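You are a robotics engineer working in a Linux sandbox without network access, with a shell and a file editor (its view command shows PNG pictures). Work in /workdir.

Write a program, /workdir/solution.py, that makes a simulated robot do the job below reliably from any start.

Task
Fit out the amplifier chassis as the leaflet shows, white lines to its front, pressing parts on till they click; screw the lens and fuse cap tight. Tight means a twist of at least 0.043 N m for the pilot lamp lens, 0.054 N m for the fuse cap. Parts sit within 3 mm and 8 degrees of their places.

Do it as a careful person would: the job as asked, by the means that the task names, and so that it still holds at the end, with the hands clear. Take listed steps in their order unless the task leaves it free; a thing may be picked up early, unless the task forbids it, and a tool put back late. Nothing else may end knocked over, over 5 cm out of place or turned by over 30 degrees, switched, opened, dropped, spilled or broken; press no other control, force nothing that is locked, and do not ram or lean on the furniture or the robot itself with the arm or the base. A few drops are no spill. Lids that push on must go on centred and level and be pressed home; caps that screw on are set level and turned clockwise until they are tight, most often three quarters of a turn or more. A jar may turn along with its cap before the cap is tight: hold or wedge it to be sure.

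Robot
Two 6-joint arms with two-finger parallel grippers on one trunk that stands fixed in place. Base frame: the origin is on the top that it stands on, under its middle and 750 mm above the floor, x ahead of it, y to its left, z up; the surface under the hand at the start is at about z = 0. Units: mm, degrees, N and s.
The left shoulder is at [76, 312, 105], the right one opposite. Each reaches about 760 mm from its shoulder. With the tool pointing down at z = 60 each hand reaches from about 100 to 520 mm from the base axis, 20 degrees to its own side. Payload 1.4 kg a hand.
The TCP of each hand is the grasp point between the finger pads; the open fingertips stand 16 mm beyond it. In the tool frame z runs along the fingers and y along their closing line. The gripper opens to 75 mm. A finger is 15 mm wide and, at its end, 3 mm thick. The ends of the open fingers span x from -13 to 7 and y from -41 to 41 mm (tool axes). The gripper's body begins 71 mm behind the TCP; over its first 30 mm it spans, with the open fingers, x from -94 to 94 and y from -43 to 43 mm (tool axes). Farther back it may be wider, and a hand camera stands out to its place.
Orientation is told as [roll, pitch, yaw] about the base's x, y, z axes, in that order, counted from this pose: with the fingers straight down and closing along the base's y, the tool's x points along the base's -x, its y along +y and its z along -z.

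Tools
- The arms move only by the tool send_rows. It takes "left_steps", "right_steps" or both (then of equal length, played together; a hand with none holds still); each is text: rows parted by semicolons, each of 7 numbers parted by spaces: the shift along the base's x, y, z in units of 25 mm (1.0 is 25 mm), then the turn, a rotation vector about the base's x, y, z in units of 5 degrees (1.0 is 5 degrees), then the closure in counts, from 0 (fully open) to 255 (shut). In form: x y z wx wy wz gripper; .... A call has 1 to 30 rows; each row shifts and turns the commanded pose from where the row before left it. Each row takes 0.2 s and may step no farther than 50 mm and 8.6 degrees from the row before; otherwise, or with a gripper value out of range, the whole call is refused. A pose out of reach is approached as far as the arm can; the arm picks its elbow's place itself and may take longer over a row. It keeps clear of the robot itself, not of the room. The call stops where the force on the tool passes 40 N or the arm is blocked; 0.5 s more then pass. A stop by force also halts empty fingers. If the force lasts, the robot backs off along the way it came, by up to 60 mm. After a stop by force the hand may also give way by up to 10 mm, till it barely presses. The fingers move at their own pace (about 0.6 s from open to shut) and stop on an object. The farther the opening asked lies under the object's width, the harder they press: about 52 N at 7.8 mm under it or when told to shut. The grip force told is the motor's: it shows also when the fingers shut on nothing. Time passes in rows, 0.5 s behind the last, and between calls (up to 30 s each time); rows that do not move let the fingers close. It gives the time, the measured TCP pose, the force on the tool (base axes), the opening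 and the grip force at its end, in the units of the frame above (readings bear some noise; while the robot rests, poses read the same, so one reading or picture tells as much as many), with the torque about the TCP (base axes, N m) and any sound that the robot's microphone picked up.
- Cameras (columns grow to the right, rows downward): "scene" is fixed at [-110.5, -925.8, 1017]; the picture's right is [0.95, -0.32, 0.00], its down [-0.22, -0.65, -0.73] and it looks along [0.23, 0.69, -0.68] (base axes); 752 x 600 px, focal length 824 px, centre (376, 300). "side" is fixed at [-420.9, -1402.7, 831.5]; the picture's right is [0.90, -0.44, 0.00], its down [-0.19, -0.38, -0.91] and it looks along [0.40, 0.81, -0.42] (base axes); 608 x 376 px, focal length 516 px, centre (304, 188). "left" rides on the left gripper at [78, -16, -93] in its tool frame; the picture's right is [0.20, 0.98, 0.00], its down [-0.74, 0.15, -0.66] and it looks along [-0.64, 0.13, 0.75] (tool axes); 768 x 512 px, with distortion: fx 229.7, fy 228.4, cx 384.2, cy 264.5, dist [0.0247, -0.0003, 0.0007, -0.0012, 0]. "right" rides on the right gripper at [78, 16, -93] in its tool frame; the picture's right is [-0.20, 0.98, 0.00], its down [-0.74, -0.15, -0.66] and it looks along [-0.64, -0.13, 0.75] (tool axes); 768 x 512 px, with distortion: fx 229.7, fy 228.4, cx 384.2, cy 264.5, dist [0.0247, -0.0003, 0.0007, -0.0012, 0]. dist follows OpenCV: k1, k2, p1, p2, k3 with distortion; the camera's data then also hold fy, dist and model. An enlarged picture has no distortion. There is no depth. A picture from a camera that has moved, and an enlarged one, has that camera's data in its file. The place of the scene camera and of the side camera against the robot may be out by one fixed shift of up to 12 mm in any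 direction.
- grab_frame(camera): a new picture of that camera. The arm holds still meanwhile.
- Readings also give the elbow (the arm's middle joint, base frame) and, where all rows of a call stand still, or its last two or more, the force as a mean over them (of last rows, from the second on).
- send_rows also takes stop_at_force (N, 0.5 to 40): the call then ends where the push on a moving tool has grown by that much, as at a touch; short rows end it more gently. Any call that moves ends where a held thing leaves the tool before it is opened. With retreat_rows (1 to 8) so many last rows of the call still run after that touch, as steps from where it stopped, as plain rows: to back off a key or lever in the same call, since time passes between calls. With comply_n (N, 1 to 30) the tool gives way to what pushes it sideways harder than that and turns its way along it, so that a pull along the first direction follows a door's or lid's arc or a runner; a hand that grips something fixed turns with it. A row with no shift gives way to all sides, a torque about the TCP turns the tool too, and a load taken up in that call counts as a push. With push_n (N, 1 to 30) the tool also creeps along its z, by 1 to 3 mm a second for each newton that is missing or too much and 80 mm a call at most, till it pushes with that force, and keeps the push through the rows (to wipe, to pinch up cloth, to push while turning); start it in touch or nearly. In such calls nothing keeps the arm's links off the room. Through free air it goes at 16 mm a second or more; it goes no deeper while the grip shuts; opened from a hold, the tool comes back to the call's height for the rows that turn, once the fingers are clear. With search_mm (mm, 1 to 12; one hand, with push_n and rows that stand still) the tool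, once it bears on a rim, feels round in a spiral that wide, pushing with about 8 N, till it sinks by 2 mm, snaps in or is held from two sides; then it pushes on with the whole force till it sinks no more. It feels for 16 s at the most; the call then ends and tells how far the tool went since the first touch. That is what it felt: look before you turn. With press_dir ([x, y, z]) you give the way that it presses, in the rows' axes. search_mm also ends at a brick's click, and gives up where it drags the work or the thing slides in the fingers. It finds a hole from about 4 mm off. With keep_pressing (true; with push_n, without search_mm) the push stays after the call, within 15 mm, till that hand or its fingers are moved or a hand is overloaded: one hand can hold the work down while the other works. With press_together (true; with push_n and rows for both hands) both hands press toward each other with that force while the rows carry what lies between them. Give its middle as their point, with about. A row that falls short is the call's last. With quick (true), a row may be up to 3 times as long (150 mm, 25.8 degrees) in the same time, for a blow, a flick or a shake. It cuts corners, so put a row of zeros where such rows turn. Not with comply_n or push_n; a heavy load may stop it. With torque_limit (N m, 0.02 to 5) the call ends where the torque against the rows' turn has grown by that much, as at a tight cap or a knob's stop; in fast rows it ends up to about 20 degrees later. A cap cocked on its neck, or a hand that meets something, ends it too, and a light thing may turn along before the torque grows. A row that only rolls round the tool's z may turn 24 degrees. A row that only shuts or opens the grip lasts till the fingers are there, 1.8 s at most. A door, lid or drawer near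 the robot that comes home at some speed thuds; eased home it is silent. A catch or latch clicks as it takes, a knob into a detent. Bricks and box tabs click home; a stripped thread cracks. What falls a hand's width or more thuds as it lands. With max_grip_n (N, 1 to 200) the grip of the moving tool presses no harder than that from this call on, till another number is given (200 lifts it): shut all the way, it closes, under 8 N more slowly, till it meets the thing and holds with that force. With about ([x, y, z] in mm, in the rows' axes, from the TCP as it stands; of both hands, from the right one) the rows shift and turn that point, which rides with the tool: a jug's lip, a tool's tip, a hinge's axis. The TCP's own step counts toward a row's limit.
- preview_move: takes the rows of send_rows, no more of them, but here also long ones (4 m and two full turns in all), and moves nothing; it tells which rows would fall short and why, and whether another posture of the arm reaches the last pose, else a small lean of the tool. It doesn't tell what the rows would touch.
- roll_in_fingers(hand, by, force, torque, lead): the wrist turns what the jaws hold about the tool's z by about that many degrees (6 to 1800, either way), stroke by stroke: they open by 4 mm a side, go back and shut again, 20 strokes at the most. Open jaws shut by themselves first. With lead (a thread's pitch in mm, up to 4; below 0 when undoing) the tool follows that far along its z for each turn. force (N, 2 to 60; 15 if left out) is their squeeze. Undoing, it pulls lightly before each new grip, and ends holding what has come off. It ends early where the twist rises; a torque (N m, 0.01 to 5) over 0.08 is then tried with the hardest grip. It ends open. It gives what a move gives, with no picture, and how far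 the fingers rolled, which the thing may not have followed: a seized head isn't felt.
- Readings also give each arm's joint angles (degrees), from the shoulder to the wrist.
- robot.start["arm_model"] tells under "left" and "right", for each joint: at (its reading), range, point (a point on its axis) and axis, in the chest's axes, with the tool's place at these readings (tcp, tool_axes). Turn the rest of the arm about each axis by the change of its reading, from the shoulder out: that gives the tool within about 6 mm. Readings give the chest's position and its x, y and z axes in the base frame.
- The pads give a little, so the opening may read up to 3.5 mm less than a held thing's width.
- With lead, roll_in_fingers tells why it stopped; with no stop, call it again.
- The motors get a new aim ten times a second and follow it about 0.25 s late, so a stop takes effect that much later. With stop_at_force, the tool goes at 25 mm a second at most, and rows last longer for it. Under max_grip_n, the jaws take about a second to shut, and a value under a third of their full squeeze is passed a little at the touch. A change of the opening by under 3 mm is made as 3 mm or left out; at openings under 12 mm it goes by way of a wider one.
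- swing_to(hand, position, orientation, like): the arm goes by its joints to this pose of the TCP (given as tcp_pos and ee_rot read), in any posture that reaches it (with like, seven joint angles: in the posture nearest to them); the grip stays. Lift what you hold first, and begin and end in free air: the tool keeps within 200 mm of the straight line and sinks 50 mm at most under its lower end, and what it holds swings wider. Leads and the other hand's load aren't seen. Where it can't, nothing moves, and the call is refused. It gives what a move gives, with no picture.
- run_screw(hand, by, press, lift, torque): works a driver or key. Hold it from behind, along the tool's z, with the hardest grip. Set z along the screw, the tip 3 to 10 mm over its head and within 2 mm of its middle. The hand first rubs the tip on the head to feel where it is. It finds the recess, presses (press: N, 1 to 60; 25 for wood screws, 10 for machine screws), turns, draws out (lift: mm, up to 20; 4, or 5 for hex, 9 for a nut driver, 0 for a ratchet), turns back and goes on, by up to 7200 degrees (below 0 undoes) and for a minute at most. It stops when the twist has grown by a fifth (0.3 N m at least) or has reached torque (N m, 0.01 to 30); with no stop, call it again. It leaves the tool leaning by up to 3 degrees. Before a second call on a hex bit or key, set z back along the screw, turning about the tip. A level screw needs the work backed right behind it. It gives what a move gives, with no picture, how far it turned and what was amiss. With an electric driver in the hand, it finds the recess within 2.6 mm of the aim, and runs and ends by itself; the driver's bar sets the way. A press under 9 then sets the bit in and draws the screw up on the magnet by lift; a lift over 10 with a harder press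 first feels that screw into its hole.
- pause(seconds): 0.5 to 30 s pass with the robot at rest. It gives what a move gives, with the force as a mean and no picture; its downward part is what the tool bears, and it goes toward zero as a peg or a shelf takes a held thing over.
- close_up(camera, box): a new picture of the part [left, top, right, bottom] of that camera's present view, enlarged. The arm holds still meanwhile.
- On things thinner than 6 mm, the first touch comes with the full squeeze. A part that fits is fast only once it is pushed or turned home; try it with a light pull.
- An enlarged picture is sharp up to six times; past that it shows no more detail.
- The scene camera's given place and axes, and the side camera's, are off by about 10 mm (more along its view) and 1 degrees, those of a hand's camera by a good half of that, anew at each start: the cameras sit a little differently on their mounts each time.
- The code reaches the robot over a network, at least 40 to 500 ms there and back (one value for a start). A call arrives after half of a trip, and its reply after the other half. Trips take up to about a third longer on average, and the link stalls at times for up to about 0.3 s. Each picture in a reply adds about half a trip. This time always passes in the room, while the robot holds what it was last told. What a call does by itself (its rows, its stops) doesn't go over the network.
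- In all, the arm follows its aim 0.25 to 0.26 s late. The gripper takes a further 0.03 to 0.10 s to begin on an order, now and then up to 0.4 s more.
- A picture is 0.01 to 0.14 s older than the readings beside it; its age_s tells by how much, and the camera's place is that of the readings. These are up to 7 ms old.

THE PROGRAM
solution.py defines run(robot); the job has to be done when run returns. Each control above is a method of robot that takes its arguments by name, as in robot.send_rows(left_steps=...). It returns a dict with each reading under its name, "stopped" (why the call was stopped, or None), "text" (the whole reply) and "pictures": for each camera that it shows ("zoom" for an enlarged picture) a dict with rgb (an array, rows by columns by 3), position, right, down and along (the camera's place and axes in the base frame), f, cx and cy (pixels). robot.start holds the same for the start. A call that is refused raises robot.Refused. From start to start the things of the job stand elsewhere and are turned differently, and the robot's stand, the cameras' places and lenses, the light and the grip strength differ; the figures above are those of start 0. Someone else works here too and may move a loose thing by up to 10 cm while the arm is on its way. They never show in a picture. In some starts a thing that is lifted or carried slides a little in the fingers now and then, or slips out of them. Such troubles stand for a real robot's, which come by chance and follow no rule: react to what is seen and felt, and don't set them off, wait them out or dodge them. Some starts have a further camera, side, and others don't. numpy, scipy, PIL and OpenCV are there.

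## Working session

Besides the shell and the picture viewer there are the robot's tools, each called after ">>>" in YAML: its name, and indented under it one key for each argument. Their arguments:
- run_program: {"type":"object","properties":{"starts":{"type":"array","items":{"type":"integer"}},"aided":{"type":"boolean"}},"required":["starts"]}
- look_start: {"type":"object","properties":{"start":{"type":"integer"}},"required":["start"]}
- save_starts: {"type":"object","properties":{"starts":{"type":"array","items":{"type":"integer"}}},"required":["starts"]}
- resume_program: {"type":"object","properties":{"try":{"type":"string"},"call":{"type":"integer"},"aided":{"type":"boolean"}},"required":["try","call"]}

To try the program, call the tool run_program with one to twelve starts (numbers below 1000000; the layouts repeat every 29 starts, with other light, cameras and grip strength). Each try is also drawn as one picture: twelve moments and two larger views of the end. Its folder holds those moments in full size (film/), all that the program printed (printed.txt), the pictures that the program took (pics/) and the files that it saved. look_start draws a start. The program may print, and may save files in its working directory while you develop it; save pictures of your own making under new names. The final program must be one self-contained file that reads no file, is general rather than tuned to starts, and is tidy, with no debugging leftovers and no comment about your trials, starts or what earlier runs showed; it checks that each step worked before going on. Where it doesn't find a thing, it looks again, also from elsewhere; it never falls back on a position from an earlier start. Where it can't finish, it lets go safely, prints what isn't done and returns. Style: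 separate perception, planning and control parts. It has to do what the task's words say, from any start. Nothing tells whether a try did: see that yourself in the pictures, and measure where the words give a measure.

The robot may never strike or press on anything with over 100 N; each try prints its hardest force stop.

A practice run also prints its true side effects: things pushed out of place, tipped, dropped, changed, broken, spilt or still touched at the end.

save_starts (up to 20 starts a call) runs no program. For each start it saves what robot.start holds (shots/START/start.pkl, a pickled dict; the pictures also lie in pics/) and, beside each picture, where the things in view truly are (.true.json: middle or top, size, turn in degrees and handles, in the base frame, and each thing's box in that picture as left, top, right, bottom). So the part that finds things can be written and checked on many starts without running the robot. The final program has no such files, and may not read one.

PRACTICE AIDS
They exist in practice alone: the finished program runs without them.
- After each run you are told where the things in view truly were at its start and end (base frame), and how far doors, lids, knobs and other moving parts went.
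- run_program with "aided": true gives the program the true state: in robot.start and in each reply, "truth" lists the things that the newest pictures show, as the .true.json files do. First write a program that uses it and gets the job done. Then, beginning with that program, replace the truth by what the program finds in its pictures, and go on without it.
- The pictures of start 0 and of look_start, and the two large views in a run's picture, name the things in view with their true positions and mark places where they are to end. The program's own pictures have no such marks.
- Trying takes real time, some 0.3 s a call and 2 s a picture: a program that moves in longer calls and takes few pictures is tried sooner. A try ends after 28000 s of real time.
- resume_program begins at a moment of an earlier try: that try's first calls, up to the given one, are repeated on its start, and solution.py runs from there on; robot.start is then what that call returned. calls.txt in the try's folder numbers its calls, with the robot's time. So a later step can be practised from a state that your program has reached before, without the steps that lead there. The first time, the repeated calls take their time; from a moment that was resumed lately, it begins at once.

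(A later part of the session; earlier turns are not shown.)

>>> run_program:
  starts: [205,206,207,210,211,213,214,215,217,221,225,226]
  aided: true

```text
start 205: the program ran to its end; ended at 1591 s after 878 calls; force stops 0; side effects: none; picture: runs/030_start205/film.png
truly, at the start (base frame, mm): mains fuse middle [217.0, 347.0, 25.0], turned -90.0 degrees; power tube middle [331.0, 467.0, 51.0], turned -65.0 degrees; power tube middle [296.0, 342.0, 49.0], turned 168.0 degrees; rectifier tube middle [228.0, 401.0, 24.0], turned -39.0 degrees; filter capacitor middle [331.0, 409.0, 46.0], turned -110.0 degrees; preamp tube middle [229.0, 548.0, 19.0], turned -21.0 degrees; preamp tube middle [271.0, 538.0, 19.0], turned -115.0 degrees; preamp tube middle [208.0, 496.0, 19.0], turned 61.0 degrees; tube shield middle [339.0, -235.0, 41.0], turned -90.0 degrees; tube shield middle [231.0, -280.0, 21.0], turned -165.0 degrees; tube shield middle [206.0, -186.0, 21.0], turned 169.0 degrees; fuse cap middle [193.0, -134.0, 22.0], turned -48.0 degrees; pilot lamp lens middle [339.0, -184.0, 17.0], turned -90.0 degrees; amplifier knob middle [276.0, -147.0, 18.0], turned -70.0 degrees; amplifier knob middle [257.0, -197.0, 18.0], turned -62.0 degrees; amplifier knob middle [276.0, -243.0, 18.0], turned -80.0 degrees
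truly, at the end (base frame, mm): power tube middle [310.0, 240.0, 99.0], turned -91.0 degrees; power tube middle [310.0, 178.0, 99.0], turned -89.0 degrees; rectifier tube middle [310.0, 116.0, 104.0], turned -89.0 degrees; filter capacitor middle [254.0, 96.0, 95.0], turned -89.0 degrees; preamp tube middle [256.0, 213.0, 88.0], turned 18.0 degrees; preamp tube middle [256.0, 265.0, 88.0], turned 26.0 degrees; preamp tube middle [256.0, 161.0, 88.0], turned 127.0 degrees; tube shield middle [256.0, 265.0, 91.0], turned -92.0 degrees; tube shield middle [256.0, 213.0, 91.0], turned -165.0 degrees; tube shield middle [256.0, 161.0, 91.0], turned 150.0 degrees; fuse cap middle [200.0, -60.0, 83.0], turned -173.0 degrees; pilot lamp lens middle [200.0, 5.0, 67.0], turned 88.0 degrees; amplifier knob middle [200.0, 265.0, 71.0], turned -88.0 degrees; amplifier knob middle [200.0, 217.0, 71.0], turned -91.0 degrees; amplifier knob middle [200.0, 169.0, 71.0], turned -88.0 degrees; amplifier knob middle [200.0, 121.0, 71.0], turned -91.0 degrees
LEFT [] cpu 137 mem 345 real 3770

start 206: the program ran to its end; ended at 1757 s after 970 calls; force stops 0; side effects: none; picture: runs/030_start206/film.png
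truly, at the start (base frame, mm): mains fuse middle [216.0, 446.0, 25.0], turned -93.0 degrees; power tube middle [388.0, 678.0, 16.0], turned 38.0 degrees; power tube middle [331.0, 451.0, 51.0], turned -120.0 degrees; rectifier tube middle [211.0, 551.0, 25.0], turned 125.0 degrees; filter capacitor middle [220.0, 614.0, 25.0], turned 141.0 degrees; preamp tube middle [282.0, 601.0, 19.0], turned -131.0 degrees; preamp tube middle [299.0, 645.0, 19.0], turned 168.0 degrees; preamp tube middle [225.0, 496.0, 19.0], turned 86.0 degrees; tube shield middle [219.0, -156.0, 21.0], turned -75.0 degrees; tube shield middle [339.0, -187.0, 41.0], turned -90.0 degrees; tube shield middle [351.0, -260.0, 21.0], turned -169.0 degrees; fuse cap middle [184.0, -27.0, 22.0], turned 23.0 degrees; pilot lamp lens middle [321.0, -41.0, 17.0], turned 91.0 degrees; amplifier knob middle [282.0, -73.0, 18.0], turned 143.0 degrees; amplifier knob middle [231.0, -88.0, 18.0], turned 48.0 degrees; amplifier knob middle [276.0, -143.0, 18.0], turned -80.0 degrees
truly, at the end (base frame, mm): power tube middle [310.0, 278.0, 99.0], turned -90.0 degrees; power tube middle [310.0, 340.0, 99.0], turned -90.0 degrees; rectifier tube middle [310.0, 216.0, 104.0], turned -90.0 degrees; filter capacitor middle [254.0, 196.0, 95.0], turned -88.0 degrees; preamp tube middle [256.0, 261.0, 88.0], turned -73.0 degrees; tube shield middle [256.0, 261.0, 91.0], turned -95.0 degrees; tube shield middle [256.0, 365.0, 91.0], turned -31.0 degrees; tube shield middle [256.0, 313.0, 91.0], turned -17.0 degrees; fuse cap middle [200.0, 40.0, 83.0], turned 177.0 degrees; pilot lamp lens middle [200.0, 105.0, 67.0], turned -135.0 degrees; amplifier knob middle [200.0, 365.0, 71.0], turned -89.0 degrees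; amplifier knob middle [200.0, 317.0, 71.0], turned -90.0 degrees; amplifier knob middle [200.0, 269.0, 71.0], turned -90.0 degrees; amplifier knob middle [200.0, 221.0, 71.0], turned -91.0 degrees; amplifier knob middle [200.0, 173.0, 71.0], turned -88.0 degrees; letter middle [268.0, -350.0, 2.0], turned -178.0 degrees
LEFT [] cpu 166 mem 342 real 4296

start 207: the program ran to its end; ended at 1680 s after 928 calls; force stops 0; side effects: none; picture: runs/030_start207/film.png
truly, at the start (base frame, mm): mains fuse middle [217.0, 447.0, 25.0], turned -90.0 degrees; power tube middle [276.0, 634.0, 24.0], turned 122.0 degrees; power tube middle [331.0, 451.0, 51.0], turned -120.0 degrees; rectifier tube middle [210.0, 726.0, 16.0], turned -83.0 degrees; filter capacitor middle [331.0, 509.0, 46.0], turned -110.0 degrees; preamp tube middle [230.0, 588.0, 19.0], turned -89.0 degrees; preamp tube middle [209.0, 539.0, 19.0], turned 18.0 degrees; preamp tube middle [333.0, 679.0, 10.0], turned 114.0 degrees; tube shield middle [339.0, -135.0, 41.0], turned -90.0 degrees; tube shield middle [305.0, -186.0, 21.0], turned 151.0 degrees; tube shield middle [215.0, -110.0, 21.0], turned -35.0 degrees; fuse cap middle [348.0, -235.0, 22.0], turned 16.0 degrees; pilot lamp lens middle [312.0, -29.0, 17.0], turned -22.0 degrees; amplifier knob middle [231.0, -42.0, 18.0], turned 150.0 degrees; amplifier knob middle [276.0, -95.0, 18.0], turned -125.0 degrees; amplifier knob middle [276.0, -143.0, 18.0], turned -80.0 degrees
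truly, at the end (base frame, mm): power tube middle [310.0, 278.0, 99.0], turned -91.0 degrees; power tube middle [310.0, 340.0, 99.0], turned -90.0 degrees; rectifier tube middle [310.0, 216.0, 104.0], turned -90.0 degrees; filter capacitor middle [254.0, 196.0, 95.0], turned -91.0 degrees; preamp tube middle [256.0, 313.0, 88.0], turned -34.0 degrees; preamp tube middle [256.0, 365.0, 88.0], turned -124.0 degrees; tube shield middle [256.0, 365.0, 91.0], turned -15.0 degrees; tube shield middle [256.0, 313.0, 91.0], turned -46.0 degrees; tube shield middle [256.0, 261.0, 91.0], turned -151.0 degrees; fuse cap middle [200.0, 40.0, 83.0], turned 138.0 degrees; pilot lamp lens middle [200.0, 105.0, 67.0], turned -47.0 degrees; amplifier knob middle [200.0, 365.0, 71.0], turned -89.0 degrees; amplifier knob middle [200.0, 317.0, 71.0], turned -90.0 degrees; amplifier knob middle [200.0, 269.0, 71.0], turned -90.0 degrees; amplifier knob middle [200.0, 221.0, 71.0], turned -93.0 degrees; amplifier knob middle [200.0, 173.0, 71.0], turned -92.0 degrees
LEFT [] cpu 151 mem 324 real 3948

start 210: the program ran to its end; ended at 1976 s after 954 calls; force stops 0; side effects: none; picture: runs/030_start210/film.png
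truly, at the start (base frame, mm): mains fuse middle [217.0, 297.0, 25.0], turned -90.0 degrees; power tube middle [191.0, 394.0, 24.0], turned 96.0 degrees; power tube middle [331.0, 301.0, 51.0], turned -120.0 degrees; rectifier tube middle [331.0, 475.0, 56.0], turned -75.0 degrees; filter capacitor middle [246.0, 488.0, 25.0], turned -36.0 degrees; preamp tube middle [208.0, 423.0, 19.0], turned -90.0 degrees; preamp tube middle [212.0, 334.0, 19.0], turned -145.0 degrees; preamp tube middle [270.0, 302.0, 42.0], turned -90.0 degrees; tube shield middle [339.0, -285.0, 41.0], turned -90.0 degrees; tube shield middle [339.0, -337.0, 41.0], turned -90.0 degrees; tube shield middle [207.0, -296.0, 21.0], turned 17.0 degrees; fuse cap middle [169.0, -242.0, 22.0], turned 139.0 degrees; pilot lamp lens middle [339.0, -234.0, 17.0], turned -90.0 degrees; amplifier knob middle [244.0, -197.0, 18.0], turned 147.0 degrees; amplifier knob middle [318.0, -196.0, 18.0], turned 171.0 degrees; amplifier knob middle [276.0, -293.0, 18.0], turned -80.0 degrees
truly, at the end (base frame, mm): power tube middle [310.0, 128.0, 99.0], turned -90.0 degrees; power tube middle [310.0, 190.0, 99.0], turned -91.0 degrees; rectifier tube middle [310.0, 66.0, 104.0], turned -90.0 degrees; filter capacitor middle [254.0, 46.0, 95.0], turned -90.0 degrees; preamp tube middle [256.0, 163.0, 88.0], turned 85.0 degrees; preamp tube middle [256.0, 215.0, 88.0], turned -45.0 degrees; tube shield middle [256.0, 215.0, 91.0], turned -87.0 degrees; tube shield middle [256.0, 163.0, 91.0], turned 119.0 degrees; tube shield middle [256.0, 111.0, 91.0], turned 150.0 degrees; fuse cap middle [200.0, -110.0, 83.0], turned -68.0 degrees; pilot lamp lens middle [200.0, -45.0, 67.0], turned 33.0 degrees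; amplifier knob middle [200.0, 23.0, 71.0], turned -87.0 degrees; amplifier knob middle [200.0, 119.0, 71.0], turned -87.0 degrees; amplifier knob middle [200.0, 167.0, 71.0], turned -91.0 degrees; amplifier knob middle [200.0, 71.0, 71.0], turned -92.0 degrees; amplifier knob middle [200.0, 215.0, 71.0], turned -88.0 degrees
LEFT [] cpu 148 mem 346 real 4735

start 211: the program ran to its end; ended at 1397 s after 881 calls; force stops 0; side effects: none; picture: runs/030_start211/film.png
truly, at the start (base frame, mm): mains fuse middle [217.0, 347.0, 25.0], turned -90.0 degrees; power tube middle [250.0, 491.0, 24.0], turned 72.0 degrees; power tube middle [331.0, 351.0, 51.0], turned -120.0 degrees; rectifier tube middle [329.0, 615.0, 16.0], turned 114.0 degrees; filter capacitor middle [331.0, 409.0, 46.0], turned -110.0 degrees; preamp tube middle [254.0, 533.0, 19.0], turned -63.0 degrees; preamp tube middle [201.0, 435.0, 19.0], turned -175.0 degrees; preamp tube middle [231.0, 401.0, 19.0], turned 156.0 degrees; tube shield middle [228.0, -277.0, 21.0], turned 66.0 degrees; tube shield middle [339.0, -287.0, 41.0], turned -90.0 degrees; tube shield middle [339.0, -339.0, 41.0], turned -90.0 degrees; pilot lamp lens middle [227.0, -126.0, 17.0], turned -121.0 degrees; amplifier knob middle [334.0, -212.0, 18.0], turned -93.0 degrees; amplifier knob middle [298.0, -258.0, 18.0], turned -37.0 degrees; amplifier knob middle [235.0, -331.0, 18.0], turned 170.0 degrees; amplifier knob middle [276.0, -339.0, 18.0], turned -105.0 degrees
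truly, at the end (base frame, mm): power tube middle [310.0, 178.0, 99.0], turned -89.0 degrees; power tube middle [310.0, 240.0, 99.0], turned -92.0 degrees; rectifier tube middle [310.0, 116.0, 104.0], turned -90.0 degrees; filter capacitor middle [254.0, 96.0, 95.0], turned -89.0 degrees; preamp tube middle [256.0, 213.0, 88.0], turned -161.0 degrees; preamp tube middle [256.0, 265.0, 88.0], turned 33.0 degrees; preamp tube middle [256.0, 161.0, 88.0], turned -175.0 degrees; tube shield middle [256.0, 161.0, 91.0], turned 120.0 degrees; tube shield middle [256.0, 213.0, 91.0], turned -104.0 degrees; tube shield middle [256.0, 265.0, 91.0], turned -105.0 degrees; pilot lamp lens middle [200.0, 5.0, 67.0], turned 122.0 degrees; amplifier knob middle [200.0, 73.0, 71.0], turned -93.0 degrees; amplifier knob middle [200.0, 217.0, 71.0], turned -91.0 degrees; amplifier knob middle [200.0, 169.0, 71.0], turned -90.0 degrees; amplifier knob middle [200.0, 121.0, 71.0], turned -90.0 degrees; amplifier knob middle [200.0, 265.0, 71.0], turned -90.0 degrees
LEFT [] cpu 139 mem 345 real 3522

start 213: the program ran to its end; ended at 2020 s after 1107 calls; force stops 1, the hardest at 40 N; side effects: none; picture: runs/030_start213/film.png
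truly, at the start (base frame, mm): mains fuse middle [217.0, 347.0, 25.0], turned -90.0 degrees; power tube middle [284.0, 613.0, 16.0], turned -121.0 degrees; power tube middle [380.0, 480.0, 16.0], turned 13.0 degrees; rectifier tube middle [202.0, 455.0, 24.0], turned 63.0 degrees; filter capacitor middle [229.0, 399.0, 25.0], turned -32.0 degrees; preamp tube middle [287.0, 507.0, 19.0], turned 178.0 degrees; preamp tube middle [236.0, 512.0, 19.0], turned -70.0 degrees; preamp tube middle [270.0, 352.0, 42.0], turned -90.0 degrees; tube shield middle [232.0, -259.0, 21.0], turned -171.0 degrees; tube shield middle [339.0, -287.0, 41.0], turned -90.0 degrees; tube shield middle [339.0, -339.0, 41.0], turned -90.0 degrees; fuse cap middle [135.0, -11.0, 22.0], turned -58.0 degrees; pilot lamp lens middle [339.0, -184.0, 17.0], turned -90.0 degrees; amplifier knob middle [307.0, -139.0, 18.0], turned 155.0 degrees; amplifier knob middle [275.0, -219.0, 18.0], turned 175.0 degrees; amplifier knob middle [320.0, -241.0, 18.0], turned 159.0 degrees
truly, at the end (base frame, mm): power tube middle [310.0, 240.0, 99.0], turned -89.0 degrees; power tube middle [310.0, 178.0, 99.0], turned -90.0 degrees; rectifier tube middle [310.0, 116.0, 104.0], turned -90.0 degrees; filter capacitor middle [254.0, 96.0, 95.0], turned -90.0 degrees; preamp tube middle [256.0, 161.0, 88.0], turned 58.0 degrees; preamp tube middle [256.0, 213.0, 88.0], turned 153.0 degrees; preamp tube middle [256.0, 265.0, 88.0], turned -45.0 degrees; tube shield middle [256.0, 161.0, 91.0], turned 147.0 degrees; tube shield middle [256.0, 265.0, 91.0], turned -105.0 degrees; tube shield middle [256.0, 213.0, 91.0], turned -2.0 degrees; fuse cap middle [200.0, -60.0, 83.0], turned 28.0 degrees; pilot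 lamp lens middle [200.0, 5.0, 67.0], turned -28.0 degrees; amplifier knob middle [200.0, 73.0, 71.0], turned -90.0 degrees; amplifier knob middle [200.0, 121.0, 71.0], turned -92.0 degrees; amplifier knob middle [200.0, 217.0, 71.0], turned -90.0 degrees; amplifier knob middle [200.0, 169.0, 71.0], turned -90.0 degrees
LEFT [] cpu 174 mem 339 real 4566

start 214: the program ran to its end; ended at 1602 s after 918 calls; force stops 0; side effects: none; picture: runs/030_start214/film.png
truly, at the start (base frame, mm): mains fuse middle [217.0, 397.0, 25.0], turned -90.0 degrees; power tube middle [331.0, 517.0, 51.0], turned -65.0 degrees; power tube middle [331.0, 401.0, 51.0], turned -120.0 degrees; rectifier tube middle [281.0, 585.0, 25.0], turned 175.0 degrees; filter capacitor middle [331.0, 459.0, 46.0], turned -110.0 degrees; preamp tube middle [233.0, 521.0, 19.0], turned 164.0 degrees; preamp tube middle [231.0, 577.0, 19.0], turned 152.0 degrees; preamp tube middle [210.0, 431.0, 19.0], turned -73.0 degrees; tube shield middle [339.0, -185.0, 41.0], turned -90.0 degrees; tube shield middle [339.0, -237.0, 41.0], turned -90.0 degrees; tube shield middle [182.0, -311.0, 22.0], turned -3.0 degrees; fuse cap middle [217.0, -87.0, 22.0], turned -90.0 degrees; pilot lamp lens middle [329.0, -79.0, 17.0], turned -112.0 degrees; amplifier knob middle [276.0, -97.0, 18.0], turned -70.0 degrees; amplifier knob middle [225.0, -149.0, 18.0], turned 92.0 degrees; amplifier knob middle [276.0, -193.0, 18.0], turned -80.0 degrees
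truly, at the end (base frame, mm): power tube middle [310.0, 228.0, 99.0], turned -90.0 degrees; power tube middle [310.0, 290.0, 99.0], turned -91.0 degrees; rectifier tube middle [310.0, 166.0, 104.0], turned -88.0 degrees; filter capacitor middle [254.0, 146.0, 95.0], turned -89.0 degrees; preamp tube middle [256.0, 315.0, 88.0], turned -131.0 degrees; preamp tube middle [256.0, 263.0, 88.0], turned 132.0 degrees; preamp tube middle [256.0, 211.0, 88.0], turned -42.0 degrees; tube shield middle [256.0, 315.0, 91.0], turned -45.0 degrees; tube shield middle [256.0, 263.0, 91.0], turned 58.0 degrees; tube shield middle [256.0, 211.0, 91.0], turned -130.0 degrees; fuse cap middle [200.0, -10.0, 83.0], turned 148.0 degrees; pilot lamp lens middle [200.0, 55.0, 67.0], turned -54.0 degrees; amplifier knob middle [200.0, 315.0, 71.0], turned -90.0 degrees; amplifier knob middle [200.0, 171.0, 71.0], turned -88.0 degrees; amplifier knob middle [200.0, 267.0, 71.0], turned -90.0 degrees; amplifier knob middle [200.0, 219.0, 71.0], turned -89.0 degrees
LEFT [] cpu 149 mem 335 real 3856

start 215: the program ran to its end; ended at 1267 s after 819 calls; force stops 0; side effects: none; picture: runs/030_start215/film.png
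truly, at the start (base frame, mm): mains fuse middle [217.0, 447.0, 25.0], turned -90.0 degrees; power tube middle [331.0, 567.0, 51.0], turned -65.0 degrees; power tube middle [331.0, 451.0, 51.0], turned -120.0 degrees; rectifier tube middle [331.0, 625.0, 56.0], turned -75.0 degrees; filter capacitor middle [331.0, 509.0, 46.0], turned -110.0 degrees; preamp tube middle [226.0, 545.0, 19.0], turned -34.0 degrees; preamp tube middle [238.0, 499.0, 19.0], turned -171.0 degrees; preamp tube middle [223.0, 642.0, 19.0], turned -95.0 degrees; tube shield middle [339.0, -135.0, 41.0], turned -90.0 degrees; tube shield middle [339.0, -187.0, 41.0], turned -90.0 degrees; tube shield middle [219.0, -268.0, 20.0], turned -8.0 degrees; fuse cap middle [210.0, -222.0, 22.0], turned 25.0 degrees; pilot lamp lens middle [339.0, -84.0, 17.0], turned -90.0 degrees; amplifier knob middle [292.0, -33.0, 18.0], turned 35.0 degrees; amplifier knob middle [239.0, -101.0, 18.0], turned -29.0 degrees; amplifier knob middle [276.0, -143.0, 18.0], turned -80.0 degrees
truly, at the end (base frame, mm): mains fuse middle [200.0, 40.0, 75.0], turned 106.0 degrees; power tube middle [310.0, 278.0, 99.0], turned -90.0 degrees; power tube middle [310.0, 340.0, 99.0], turned -91.0 degrees; rectifier tube middle [310.0, 216.0, 104.0], turned -90.0 degrees; filter capacitor middle [254.0, 196.0, 95.0], turned -92.0 degrees; preamp tube middle [256.0, 313.0, 88.0], turned -34.0 degrees; preamp tube middle [256.0, 261.0, 88.0], turned -11.0 degrees; preamp tube middle [256.0, 365.0, 88.0], turned -35.0 degrees; tube shield middle [256.0, 365.0, 91.0], turned -15.0 degrees; tube shield middle [256.0, 313.0, 91.0], turned 47.0 degrees; tube shield middle [256.0, 261.0, 91.0], turned 150.0 degrees; fuse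 cap middle [200.0, 40.0, 83.0], turned -149.0 degrees; pilot lamp lens middle [200.0, 105.0, 67.0], turned 1.0 degrees; amplifier knob middle [200.0, 365.0, 71.0], turned -91.0 degrees; amplifier knob middle [200.0, 269.0, 71.0], turned -90.0 degrees; amplifier knob middle [200.0, 221.0, 71.0], turned -89.0 degrees
LEFT [] cpu 124 mem 344 real 3380

start 217: the program ran to its end; ended at 1926 s after 970 calls; force stops 1, the hardest at 46 N; side effects: none; picture: runs/030_start217/film.png
truly, at the start (base frame, mm): mains fuse middle [217.0, 397.0, 25.0], turned -90.0 degrees; power tube middle [331.0, 517.0, 51.0], turned -65.0 degrees; power tube middle [331.0, 401.0, 51.0], turned -120.0 degrees; rectifier tube middle [331.0, 575.0, 56.0], turned -75.0 degrees; filter capacitor middle [258.0, 555.0, 27.0], turned 36.0 degrees; preamp tube middle [209.0, 557.0, 19.0], turned -41.0 degrees; preamp tube middle [236.0, 425.0, 19.0], turned -162.0 degrees; preamp tube middle [201.0, 470.0, 19.0], turned -179.0 degrees; tube shield middle [339.0, -185.0, 41.0], turned -90.0 degrees; tube shield middle [232.0, -276.0, 21.0], turned -116.0 degrees; tube shield middle [181.0, -174.0, 21.0], turned -112.0 degrees; fuse cap middle [143.0, 17.0, 22.0], turned 122.0 degrees; pilot lamp lens middle [339.0, -134.0, 17.0], turned -90.0 degrees; amplifier knob middle [295.0, -91.0, 18.0], turned 128.0 degrees; amplifier knob middle [276.0, -145.0, 18.0], turned -125.0 degrees; amplifier knob middle [276.0, -193.0, 18.0], turned -80.0 degrees
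truly, at the end (base frame, mm): power tube middle [310.0, 290.0, 99.0], turned -91.0 degrees; power tube middle [310.0, 228.0, 99.0], turned -90.0 degrees; rectifier tube middle [310.0, 166.0, 104.0], turned -90.0 degrees; filter capacitor middle [254.0, 146.0, 95.0], turned -89.0 degrees; preamp tube middle [256.0, 211.0, 88.0], turned -25.0 degrees; preamp tube middle [256.0, 263.0, 88.0], turned 108.0 degrees; tube shield middle [256.0, 315.0, 91.0], turned -58.0 degrees; tube shield middle [256.0, 263.0, 91.0], turned -57.0 degrees; tube shield middle [256.0, 211.0, 91.0], turned -135.0 degrees; fuse cap middle [200.0, -10.0, 83.0], turned 173.0 degrees; pilot lamp lens middle [200.0, 55.0, 67.0], turned -61.0 degrees; amplifier knob middle [200.0, 315.0, 71.0], turned -89.0 degrees; amplifier knob middle [200.0, 267.0, 71.0], turned -89.0 degrees; amplifier knob middle [200.0, 219.0, 71.0], turned -88.0 degrees; amplifier knob middle [200.0, 171.0, 71.0], turned -93.0 degrees; amplifier knob middle [200.0, 123.0, 71.0], turned -89.0 degrees
LEFT [] cpu 147 mem 345 real 4469

start 221: the program ran to its end; ended at 1083 s after 605 calls; force stops 0; side effects: none; picture: runs/030_start221/film.png
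truly, at the start (base frame, mm): mains fuse middle [217.0, 397.0, 25.0], turned -90.0 degrees; power tube middle [331.0, 517.0, 51.0], turned -65.0 degrees; power tube middle [254.0, 574.0, 25.0], turned 3.0 degrees; rectifier tube middle [331.0, 575.0, 56.0], turned -75.0 degrees; filter capacitor middle [331.0, 459.0, 46.0], turned -110.0 degrees; preamp tube middle [207.0, 435.0, 19.0], turned -42.0 degrees; preamp tube middle [220.0, 516.0, 19.0], turned 17.0 degrees; preamp tube middle [309.0, 397.0, 37.0], turned 137.0 degrees; tube shield middle [339.0, -185.0, 41.0], turned -90.0 degrees; tube shield middle [339.0, -237.0, 41.0], turned -90.0 degrees; tube shield middle [366.0, -307.0, 18.0], turned 111.0 degrees; fuse cap middle [188.0, -131.0, 22.0], turned -105.0 degrees; pilot lamp lens middle [263.0, -88.0, 17.0], turned -40.0 degrees; amplifier knob middle [323.0, -88.0, 18.0], turned -13.0 degrees; amplifier knob middle [228.0, -155.0, 18.0], turned -13.0 degrees; amplifier knob middle [223.0, -229.0, 18.0], turned -94.0 degrees
truly, at the end (base frame, mm): mains fuse middle [217.0, 397.0, 25.0], turned -90.0 degrees; power tube middle [310.0, 290.0, 99.0], turned -90.0 degrees; power tube middle [310.0, 228.0, 99.0], turned -91.0 degrees; rectifier tube middle [310.0, 166.0, 104.0], turned -91.0 degrees; filter capacitor middle [254.0, 146.0, 95.0], turned -87.0 degrees; preamp tube middle [256.0, 211.0, 88.0], turned -57.0 degrees; preamp tube middle [256.0, 263.0, 88.0], turned 101.0 degrees; preamp tube middle [256.0, 315.0, 88.0], turned -169.0 degrees; tube shield middle [256.0, 315.0, 91.0], turned -29.0 degrees; tube shield middle [256.0, 263.0, 91.0], turned -44.0 degrees; tube shield middle [369.0, -309.0, 13.0], turned -28.0 degrees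; fuse cap middle [188.0, -131.0, 22.0], turned -105.0 degrees; pilot lamp lens middle [263.0, -88.0, 17.0], turned -40.0 degrees; amplifier knob middle [323.0, -88.0, 18.0], turned -13.0 degrees; amplifier knob middle [228.0, -155.0, 18.0], turned -13.0 degrees; amplifier knob middle [223.0, -229.0, 18.0], turned -94.0 degrees
Stopped: the shield could not be fitted.
LEFT ['preamp tube 3', 'fuse holder', 'pilot lamp', 'fuse holder', 'shaft 1', 'shaft 2', 'shaft 3', 'shaft 4', 'shaft 5'] cpu 147 mem 319 real 2261

start 225: the program ran to its end; ended at 1490 s after 926 calls; force stops 1, the hardest at 40 N; side effects: none; picture: runs/030_start225/film.png
truly, at the start (base frame, mm): mains fuse middle [216.0, 446.0, 25.0], turned -98.0 degrees; power tube middle [379.0, 601.0, 15.0], turned 8.0 degrees; power tube middle [331.0, 451.0, 51.0], turned -120.0 degrees; rectifier tube middle [212.0, 524.0, 25.0], turned 58.0 degrees; filter capacitor middle [331.0, 509.0, 46.0], turned -110.0 degrees; preamp tube middle [253.0, 637.0, 19.0], turned -57.0 degrees; preamp tube middle [231.0, 588.0, 19.0], turned 92.0 degrees; preamp tube middle [231.0, 473.0, 23.0], turned 81.0 degrees; tube shield middle [226.0, -203.0, 21.0], turned 149.0 degrees; tube shield middle [339.0, -187.0, 41.0], turned -90.0 degrees; tube shield middle [193.0, -251.0, 21.0], turned -162.0 degrees; fuse cap middle [157.0, -50.0, 22.0], turned -7.0 degrees; pilot lamp lens middle [234.0, -82.0, 17.0], turned 122.0 degrees; amplifier knob middle [330.0, -79.0, 18.0], turned 131.0 degrees; amplifier knob middle [277.0, -118.0, 18.0], turned 64.0 degrees; amplifier knob middle [223.0, -139.0, 18.0], turned 48.0 degrees
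truly, at the end (base frame, mm): power tube middle [310.0, 278.0, 99.0], turned -92.0 degrees; power tube middle [310.0, 340.0, 99.0], turned -90.0 degrees; rectifier tube middle [310.0, 216.0, 104.0], turned -89.0 degrees; filter capacitor middle [254.0, 196.0, 95.0], turned -90.0 degrees; preamp tube middle [256.0, 261.0, 88.0], turned -15.0 degrees; tube shield middle [256.0, 313.0, 91.0], turned -3.0 degrees; tube shield middle [256.0, 365.0, 91.0], turned 149.0 degrees; tube shield middle [256.0, 261.0, 91.0], turned 131.0 degrees; fuse cap middle [200.0, 40.0, 83.0], turned 36.0 degrees; pilot lamp lens middle [200.0, 105.0, 67.0], turned 65.0 degrees; amplifier knob middle [200.0, 365.0, 71.0], turned -90.0 degrees; amplifier knob middle [200.0, 317.0, 71.0], turned -92.0 degrees; amplifier knob middle [200.0, 269.0, 71.0], turned -89.0 degrees; amplifier knob middle [200.0, 221.0, 71.0], turned -90.0 degrees; amplifier knob middle [200.0, 173.0, 71.0], turned -86.0 degrees; letter middle [268.0, -350.0, 2.0], turned -178.0 degrees
LEFT [] cpu 141 mem 341 real 3825

start 226: the program ran to its end; ended at 326 s after 204 calls; force stops 0; side effects: none; picture: runs/030_start226/film.png
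truly, at the start (base frame, mm): mains fuse middle [217.0, 397.0, 25.0], turned -90.0 degrees; power tube middle [424.0, 591.0, 15.0], turned -155.0 degrees; power tube middle [219.0, 499.0, 25.0], turned -134.0 degrees; rectifier tube middle [291.0, 575.0, 25.0], turned 84.0 degrees; filter capacitor middle [331.0, 459.0, 46.0], turned -110.0 degrees; preamp tube middle [212.0, 449.0, 19.0], turned -85.0 degrees; preamp tube middle [229.0, 554.0, 19.0], turned -107.0 degrees; preamp tube middle [326.0, 403.0, 37.0], turned -34.0 degrees; tube shield middle [224.0, -245.0, 21.0], turned 163.0 degrees; tube shield middle [339.0, -237.0, 41.0], turned -90.0 degrees; tube shield middle [345.0, -308.0, 21.0], turned 124.0 degrees; fuse cap middle [192.0, -194.0, 22.0], turned -119.0 degrees; pilot lamp lens middle [339.0, -134.0, 17.0], turned -90.0 degrees; amplifier knob middle [305.0, -80.0, 18.0], turned -77.0 degrees; amplifier knob middle [276.0, -145.0, 18.0], turned -125.0 degrees; amplifier knob middle [325.0, -183.0, 18.0], turned -42.0 degrees
truly, at the end (base frame, mm): power tube middle [424.0, 591.0, 15.0], turned -155.0 degrees; power tube middle [310.0, 290.0, 99.0], turned -90.0 degrees; rectifier tube middle [288.0, 575.0, 25.0], turned 161.0 degrees; filter capacitor middle [331.0, 459.0, 46.0], turned -110.0 degrees; preamp tube middle [212.0, 444.0, 19.0], turned -89.0 degrees; preamp tube middle [230.0, 557.0, 19.0], turned 60.0 degrees; preamp tube middle [326.0, 403.0, 37.0], turned -35.0 degrees; tube shield middle [224.0, -245.0, 21.0], turned 163.0 degrees; tube shield middle [339.0, -237.0, 41.0], turned -90.0 degrees; tube shield middle [345.0, -308.0, 21.0], turned 124.0 degrees; fuse cap middle [192.0, -194.0, 22.0], turned -119.0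 degrees; pilot lamp lens middle [339.0, -134.0, 17.0], turned -90.0 degrees; amplifier knob middle [305.0, -80.0, 18.0], turned -77.0 degrees; amplifier knob middle [276.0, -145.0, 18.0], turned -125.0 degrees; amplifier knob middle [325.0, -183.0, 18.0], turned -42.0 degrees; amplifier knob middle [276.0, -241.0, 18.0], turned -50.0 degrees
Stopped: no way is found to take a power tube.
LEFT ['second power socket', 'rectifier socket', 'capacitor socket', 'preamp socket 1', 'preamp socket 2', 'preamp socket 3', 'preamp tube 1', 'preamp tube 2', 'preamp tube 3', 'fuse holder', 'pilot lamp', 'fuse holder', 'shaft 1', 'shaft 2', 'shaft 3', 'shaft 4', 'shaft 5'] cpu 104 mem 337 real 698
```

```bash
cd /workdir; grep -H "PRINT\|   > " runs/030_start*/log.txt | grep -v "heard\|LEFT\|torque" | sed 's/runs.030_start//; s/.log.txt//' | cut -c1-170
```

```text
206: 129   205    > stopped in row 6 (left hand): the held thing left the tool; the commanded pose is now the measured one
206: 130   206 PRINT power tube: the power tube has left the fingers
206: 523   887 PRINT shield: a pose is out of the left arm's reach
206: 528   897 PRINT shield: the left arm finds no clear path
206: 533   907 PRINT shield: the left arm finds no clear path
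207: 208   352    > stopped in row 14 (left hand): the held thing left the tool; the commanded pose is now the measured one
207: 209   354 PRINT rectifier: the rectifier has left the fingers
210: 780  1632    > stopped in row 5 (right hand): the held thing left the tool; the commanded pose is now the measured one
210: 781  1634 PRINT red knob: the red knob has left the fingers
213:1030  1873    > stopped in row 1 (left hand): the force on the tool passed its limit at 40 N (the readings are from after the stop); the commanded pose is now the mea
214: 147   241 PRINT rectifier: the rectifier has slid in the fingers
215: 697  1095 PRINT black knob: the fingers met something on their way to the black knob
217: 261   486    > stopped in row 2 (left hand): the force on the tool passed its limit at 46 N (the readings are from after the stop); the commanded pose is now the mea
217: 271   500 PRINT preamp tube: the fingers did not close on the preamp tube
221: 430   783 PRINT shield: the fingers did not close on the shield
221: 440   799 PRINT shield: the fingers did not close on the shield
221: 465   845 PRINT shield: the fingers did not close on the shield
221: 506   915 PRINT shield: the fingers did not close on the shield
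221: 603  1075 PRINT shield: the fingers did not close on the shield
221: 603  1075 PRINT Stopped: the shield could not be fitted.
225: 802  1313    > stopped in row 1 (left hand): the force on the tool passed its limit at 40 N (the readings are from after the stop); the commanded pose is now the mea
225: 806  1321 PRINT black knob: the black knob has slid in the fingers
226: 163   232 PRINT power tube: no way is found to take a power tube
226: 171   251 PRINT power tube: no way is found to take a power tube
226: 179   268 PRINT power tube: no way is found to take a power tube
226: 187   286 PRINT power tube: no way is found to take a power tube
226: 195   304 PRINT power tube: no way is found to take a power tube
226: 203   323 PRINT Stopped: no way is found to take a power tube.
```

```bash
cd /workdir && awk '/SEAT preamp tube 3/{f=1} f' runs/030_start221/log.txt | grep -v glide | cut -c1-190 | head -90
```

```text
 412   747 SEAT preamp tube 3 shield cpu 78 mem 319 real 1732
 412   747  TAKE right ROLL c3.3 [-87.8 -472.9 12.8] t90 lean63 h37 gap0 tool40>40 to [-119.3 -483.7 12.8] t90
 416   762   again #58 cam0.4 False moved 0.0 like 0.17 shield [ -87.8 -472.9 12.8] t90.0
 416   762  SEARCH shield [-87.8 -472.9 12.8]
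 422   769   again #60 cam0.3 True moved 4.7 like 0.40 shield [ -23.5 -474.4 15.8] t84.4
 422   769  searched True ['shield [ -23.5 -474.4 15.8] t84.4']
 422   769   replan
 422   769  TAKE right park c40.5 [-23.5 -474.4 15.8] t84 lean105 h31 gap26 tool25>15 to [55. -363.5 22.1] t90
 425   775   again #61 unplaced cam0.0 True moved 3.2 like 0.36 shield [ -25. -476.3 13.7] t90.0
 428   780     settle 1.4/0.5 > 1.4/0.5 in 0
 429   782   grip moved [0.1 0.7 -0.6] foot[6.5 -476.1 13.7] t90.0 F[0.3 -0.2 0.6] Mz0.00 gap0.0 g41 aim[-1.1 -0.7 -0.4]
 430   783   release foot[6.5 -476.1 13.7] t90.0 F[0.3 -0.2 0.6] Mz0.00 gap0.0 g41 aim[-1.1 -0.7 -0.4] moved [0.2 0.4 -0.3]
 430   783 PRINT shield: the fingers did not close on the shield
 431   785    get_clear left [-0.4 0.6 0.8]
 432   787    get_clear right [8.5 -7.3 29.3]
 432   787  TAKE right park c46.1 [-25. -476.3 13.7] t90 lean90 h6 gap26 tool15>0 to [55. -363.5 22.1] t90
 435   791   again #62 unplaced cam0.0 True moved 4.8 like 0.28 shield [ -27.5 -478.4 17.3] t97.2
 438   797     settle 1.3/0.4 > 1.3/0.4 in 0
 439   798   grip moved [0. -0.1 0.1] foot[3.7 -479.4 21.3] t97.2 F[-0.2 -0.6 0.2] Mz-0.03 gap0.0 g41 aim[0.8 -0.8 0.5]
 440   799   release foot[3.7 -479.4 21.3] t97.2 F[-0.2 -0.6 0.2] Mz-0.03 gap0.0 g41 aim[0.8 -0.8 0.5] moved [0. 0. 0.]
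 440   799 PRINT shield: the fingers did not close on the shield
 441   801    get_clear left [-0. 0.2 0.3]
 442   804    get_clear right [-4.2 -8.8 31.2]
 442   804  TAKE right park c46.4 [-27.5 -478.4 17.3] t97 lean105 h3 gap26 tool30>15 to [55. -363.5 22.1] t90
 445   808   again #63 unplaced cam0.0 True moved 7.4 like 0.49 shield [ -26. -472.2 13.4] t90.0
 445   808   replan
 445   808  TAKE right park c49.7 [-26. -472.2 13.4] t90 lean105 h59 gap26 tool21>15 to [55. -363.5 22.1] t90
 448   814   again #64 cam0.2 True moved 7.8 like 0.35 shield [ -28.7 -477.7 18.4] t101.0
 448   814   replan
 448   814  TAKE right park c45.2 [-28.7 -477.7 18.4] t101 lean90 h6 gap26 tool45>0 to [55. -363.5 22.1] t90
 451   821   again #65 unplaced cam0.0 False moved 0.0 like -0.31 shield [ -28.7 -477.7 18.4] t101.0
 451   821  SEARCH shield [-28.7 -477.7 18.4]
 457   830   again #67 cam0.2 True moved 7.5 like 0.30 shield [ -30.1 -480.7 19.6] t106.6
 457   830  searched True ['shield [ -30.1 -480.7 19.6] t106.6']
 457   830   replan
 457   830  TAKE right park c46.0 [-30.1 -480.7 19.6] t107 lean105 h10 gap26 tool44>15 to [10. -363.5 22.1] t90
 460   836   again #68 unplaced cam0.0 False moved 0.0 like -0.16 shield [ -30.1 -480.7 19.6] t106.6
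 464   843   grip moved [-0.5 -0.5 -0.5] foot[0.1 -479.9 28.6] t106.6 F[0.5 0.3 -0.2] Mz0.02 gap0.0 g41 aim[-0.3 0.6 0.9]
 465   845   release foot[0.1 -479.9 28.6] t106.6 F[0.5 0.3 -0.2] Mz0.02 gap0.0 g41 aim[-0.3 0.6 0.9] moved [0.2 -0.4 0.1]
 465   845 PRINT shield: the fingers did not close on the shield
 466   846    get_clear left [0.3 0.3 0.2]
 467   849    get_clear right [0. 22.5 24.5]
 467   849  TAKE right park c47.4 [-30.1 -480.7 19.6] t107 lean78 h15 gap26 tool53>12 to [55. -363.5 22.1] t90
 470   857   again #69 unplaced cam0.0 False moved 0.0 like -0.28 shield [ -30.1 -480.7 19.6] t106.6
 470   857  SEARCH shield [-30.1 -480.7 19.6]
 476   866   again #71 cam0.1 False moved 0.0 like 0.00 shield [ -24.5 -474.7 16. ] t84.7
 479   870   again #72 cam0.2 True moved 4.0 like 0.53 shield [ -23. -471. 15.9] t84.9
 479   870  searched True ['shield [ -23. -471. 15.9] t84.9']
 479   870   replan
 479   870  TAKE right park c49.0 [-23. -471. 15.9] t85 lean105 h59 gap26 tool25>15 to [55. -363.5 22.1] t90
 482   877   again #73 cam0.0 True moved 7.7 like 0.39 shield [ -27.8 -476.7 17.8] t99.1
 482   877   replan
 482   877  TAKE right park c51.8 [-27.8 -476.7 17.8] t99 lean90 h34 gap26 tool31>0 to [10. -363.5 22.1] t90
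 485   882   again #74 unplaced cam0.0 False moved 0.0 like -0.14 shield [ -27.8 -476.7 17.8] t99.1
 485   882  SEARCH shield [-27.8 -476.7 17.8]
 491   891   again #76 cam0.1 False moved 0.0 like 0.04 shield [ -24.3 -474.5 15.9] t84.5
 494   895   again #77 cam0.2 True moved 3.9 like 0.50 shield [ -23.2 -470.8 16.2] t84.7
 494   895  searched True ['shield [ -23.2 -470.8 16.2] t84.7']
 494   895   replan
 494   895  TAKE right park c49.3 [-23.2 -470.8 16.2] t85 lean105 h60 gap26 tool25>15 to [55. -363.5 22.1] t90
 497   901   again #78 cam0.1 True moved 7.5 like 0.39 shield [ -27.8 -476.6 17.3] t98.1
 497   901   replan
 497   901  TAKE right park c50.6 [-27.8 -476.6 17.3] t98 lean105 h3 gap26 tool30>15 to [55. -363.5 22.1] t90
 500   906   again #79 unplaced cam0.0 True moved 6.8 like 0.32 shield [ -26.3 -482.6 14.5] t92.1
 504   913     settle 3.1/0.2 > 2.9/0.2 in 1
 504   913     close_in True 3 [0.6 1.7 -2.2] tcp[1.5 -488. 27.9] F[3. -2.6 5.9] Mz0.02 gap37.8 g0 aim[0.1 -0.4 -2.9]
 505   914   grip moved [0.6 -0.1 -4. ] foot[5.2 -483.1 15.7] t92.1 F[0.9 -0.4 1.1] Mz0.01 gap0.0 g41 aim[-0.5 -0.1 1.2]
 506   915   release foot[5.2 -483.1 15.7] t92.1 F[0.9 -0.4 1.1] Mz0.01 gap0.0 g41 aim[-0.5 -0.1 1.2] moved [-0.8 7.7 2.2]
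 506   915 PRINT shield: the fingers did not close on the shield
 507   917    get_clear left [-0.1 0.1 0.1]
 508   920    get_clear right [9.6 -25.6 28.7]
 508   920  TAKE right park c52.5 [-26.3 -482.6 14.5] t92 lean105 h24 gap26 tool20>15 to [55. -363.5 22.1] t90
 511   924   again #80 unplaced cam0.0 True moved 6.4 like 0.39 shield [ -26.9 -476.1 14.6] t92.9
 511   924   replan
 511   924  TAKE right park c50.4 [-26.9 -476.1 14.6] t93 lean105 h52 gap26 tool19>15 to [55. -363.5 22.1] t90
 514   929   again #81 cam0.3 True moved 5.7 like 0.38 shield [ -29. -478.4 19.3] t102.8
 514   929   replan
 514   929  TAKE right park c49.9 [-29. -478.4 19.3] t103 lean105 h24 gap26 tool29>15 to [55. -363.5 22.1] t90
 517   935   again #82 unplaced cam0.0 False moved 0.0 like -0.09 shield [ -29. -478.4 19.3] t102.8
 517   935  SEARCH shield [-29. -478.4 19.3]
 523   944   again #84 cam0.1 False moved 0.0 like 0.01 shield [ -23.2 -474.8 16.7] t83.0
 526   949   again #85 cam0.3 True moved 4.3 like 0.51 shield [ -22.3 -470.7 17. ] t82.2
 526   949  searched True ['shield [ -22.3 -470.7 17. ] t82.2']
 526   949   replan
 526   949  TAKE right park c48.3 [-22.3 -470.7 17. ] t82 lean105 h52 gap26 tool23>15 to [55. -363.5 22.1] t90
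 529   955   again #86 unplaced cam0.0 False moved 0.0 like -0.18 shield [ -22.3 -470.7 17. ] t82.2
 529   955  SEARCH shield [-22.3 -470.7 17. ]
 535   962   again #88 cam0.1 True moved 7.9 like 0.37 shield [ -90.5 -475.1 16.2] t84.2
 535   962  searched True ['shield [ -90.5 -475.1 16.2] t84.2']
 535   962   replan
```

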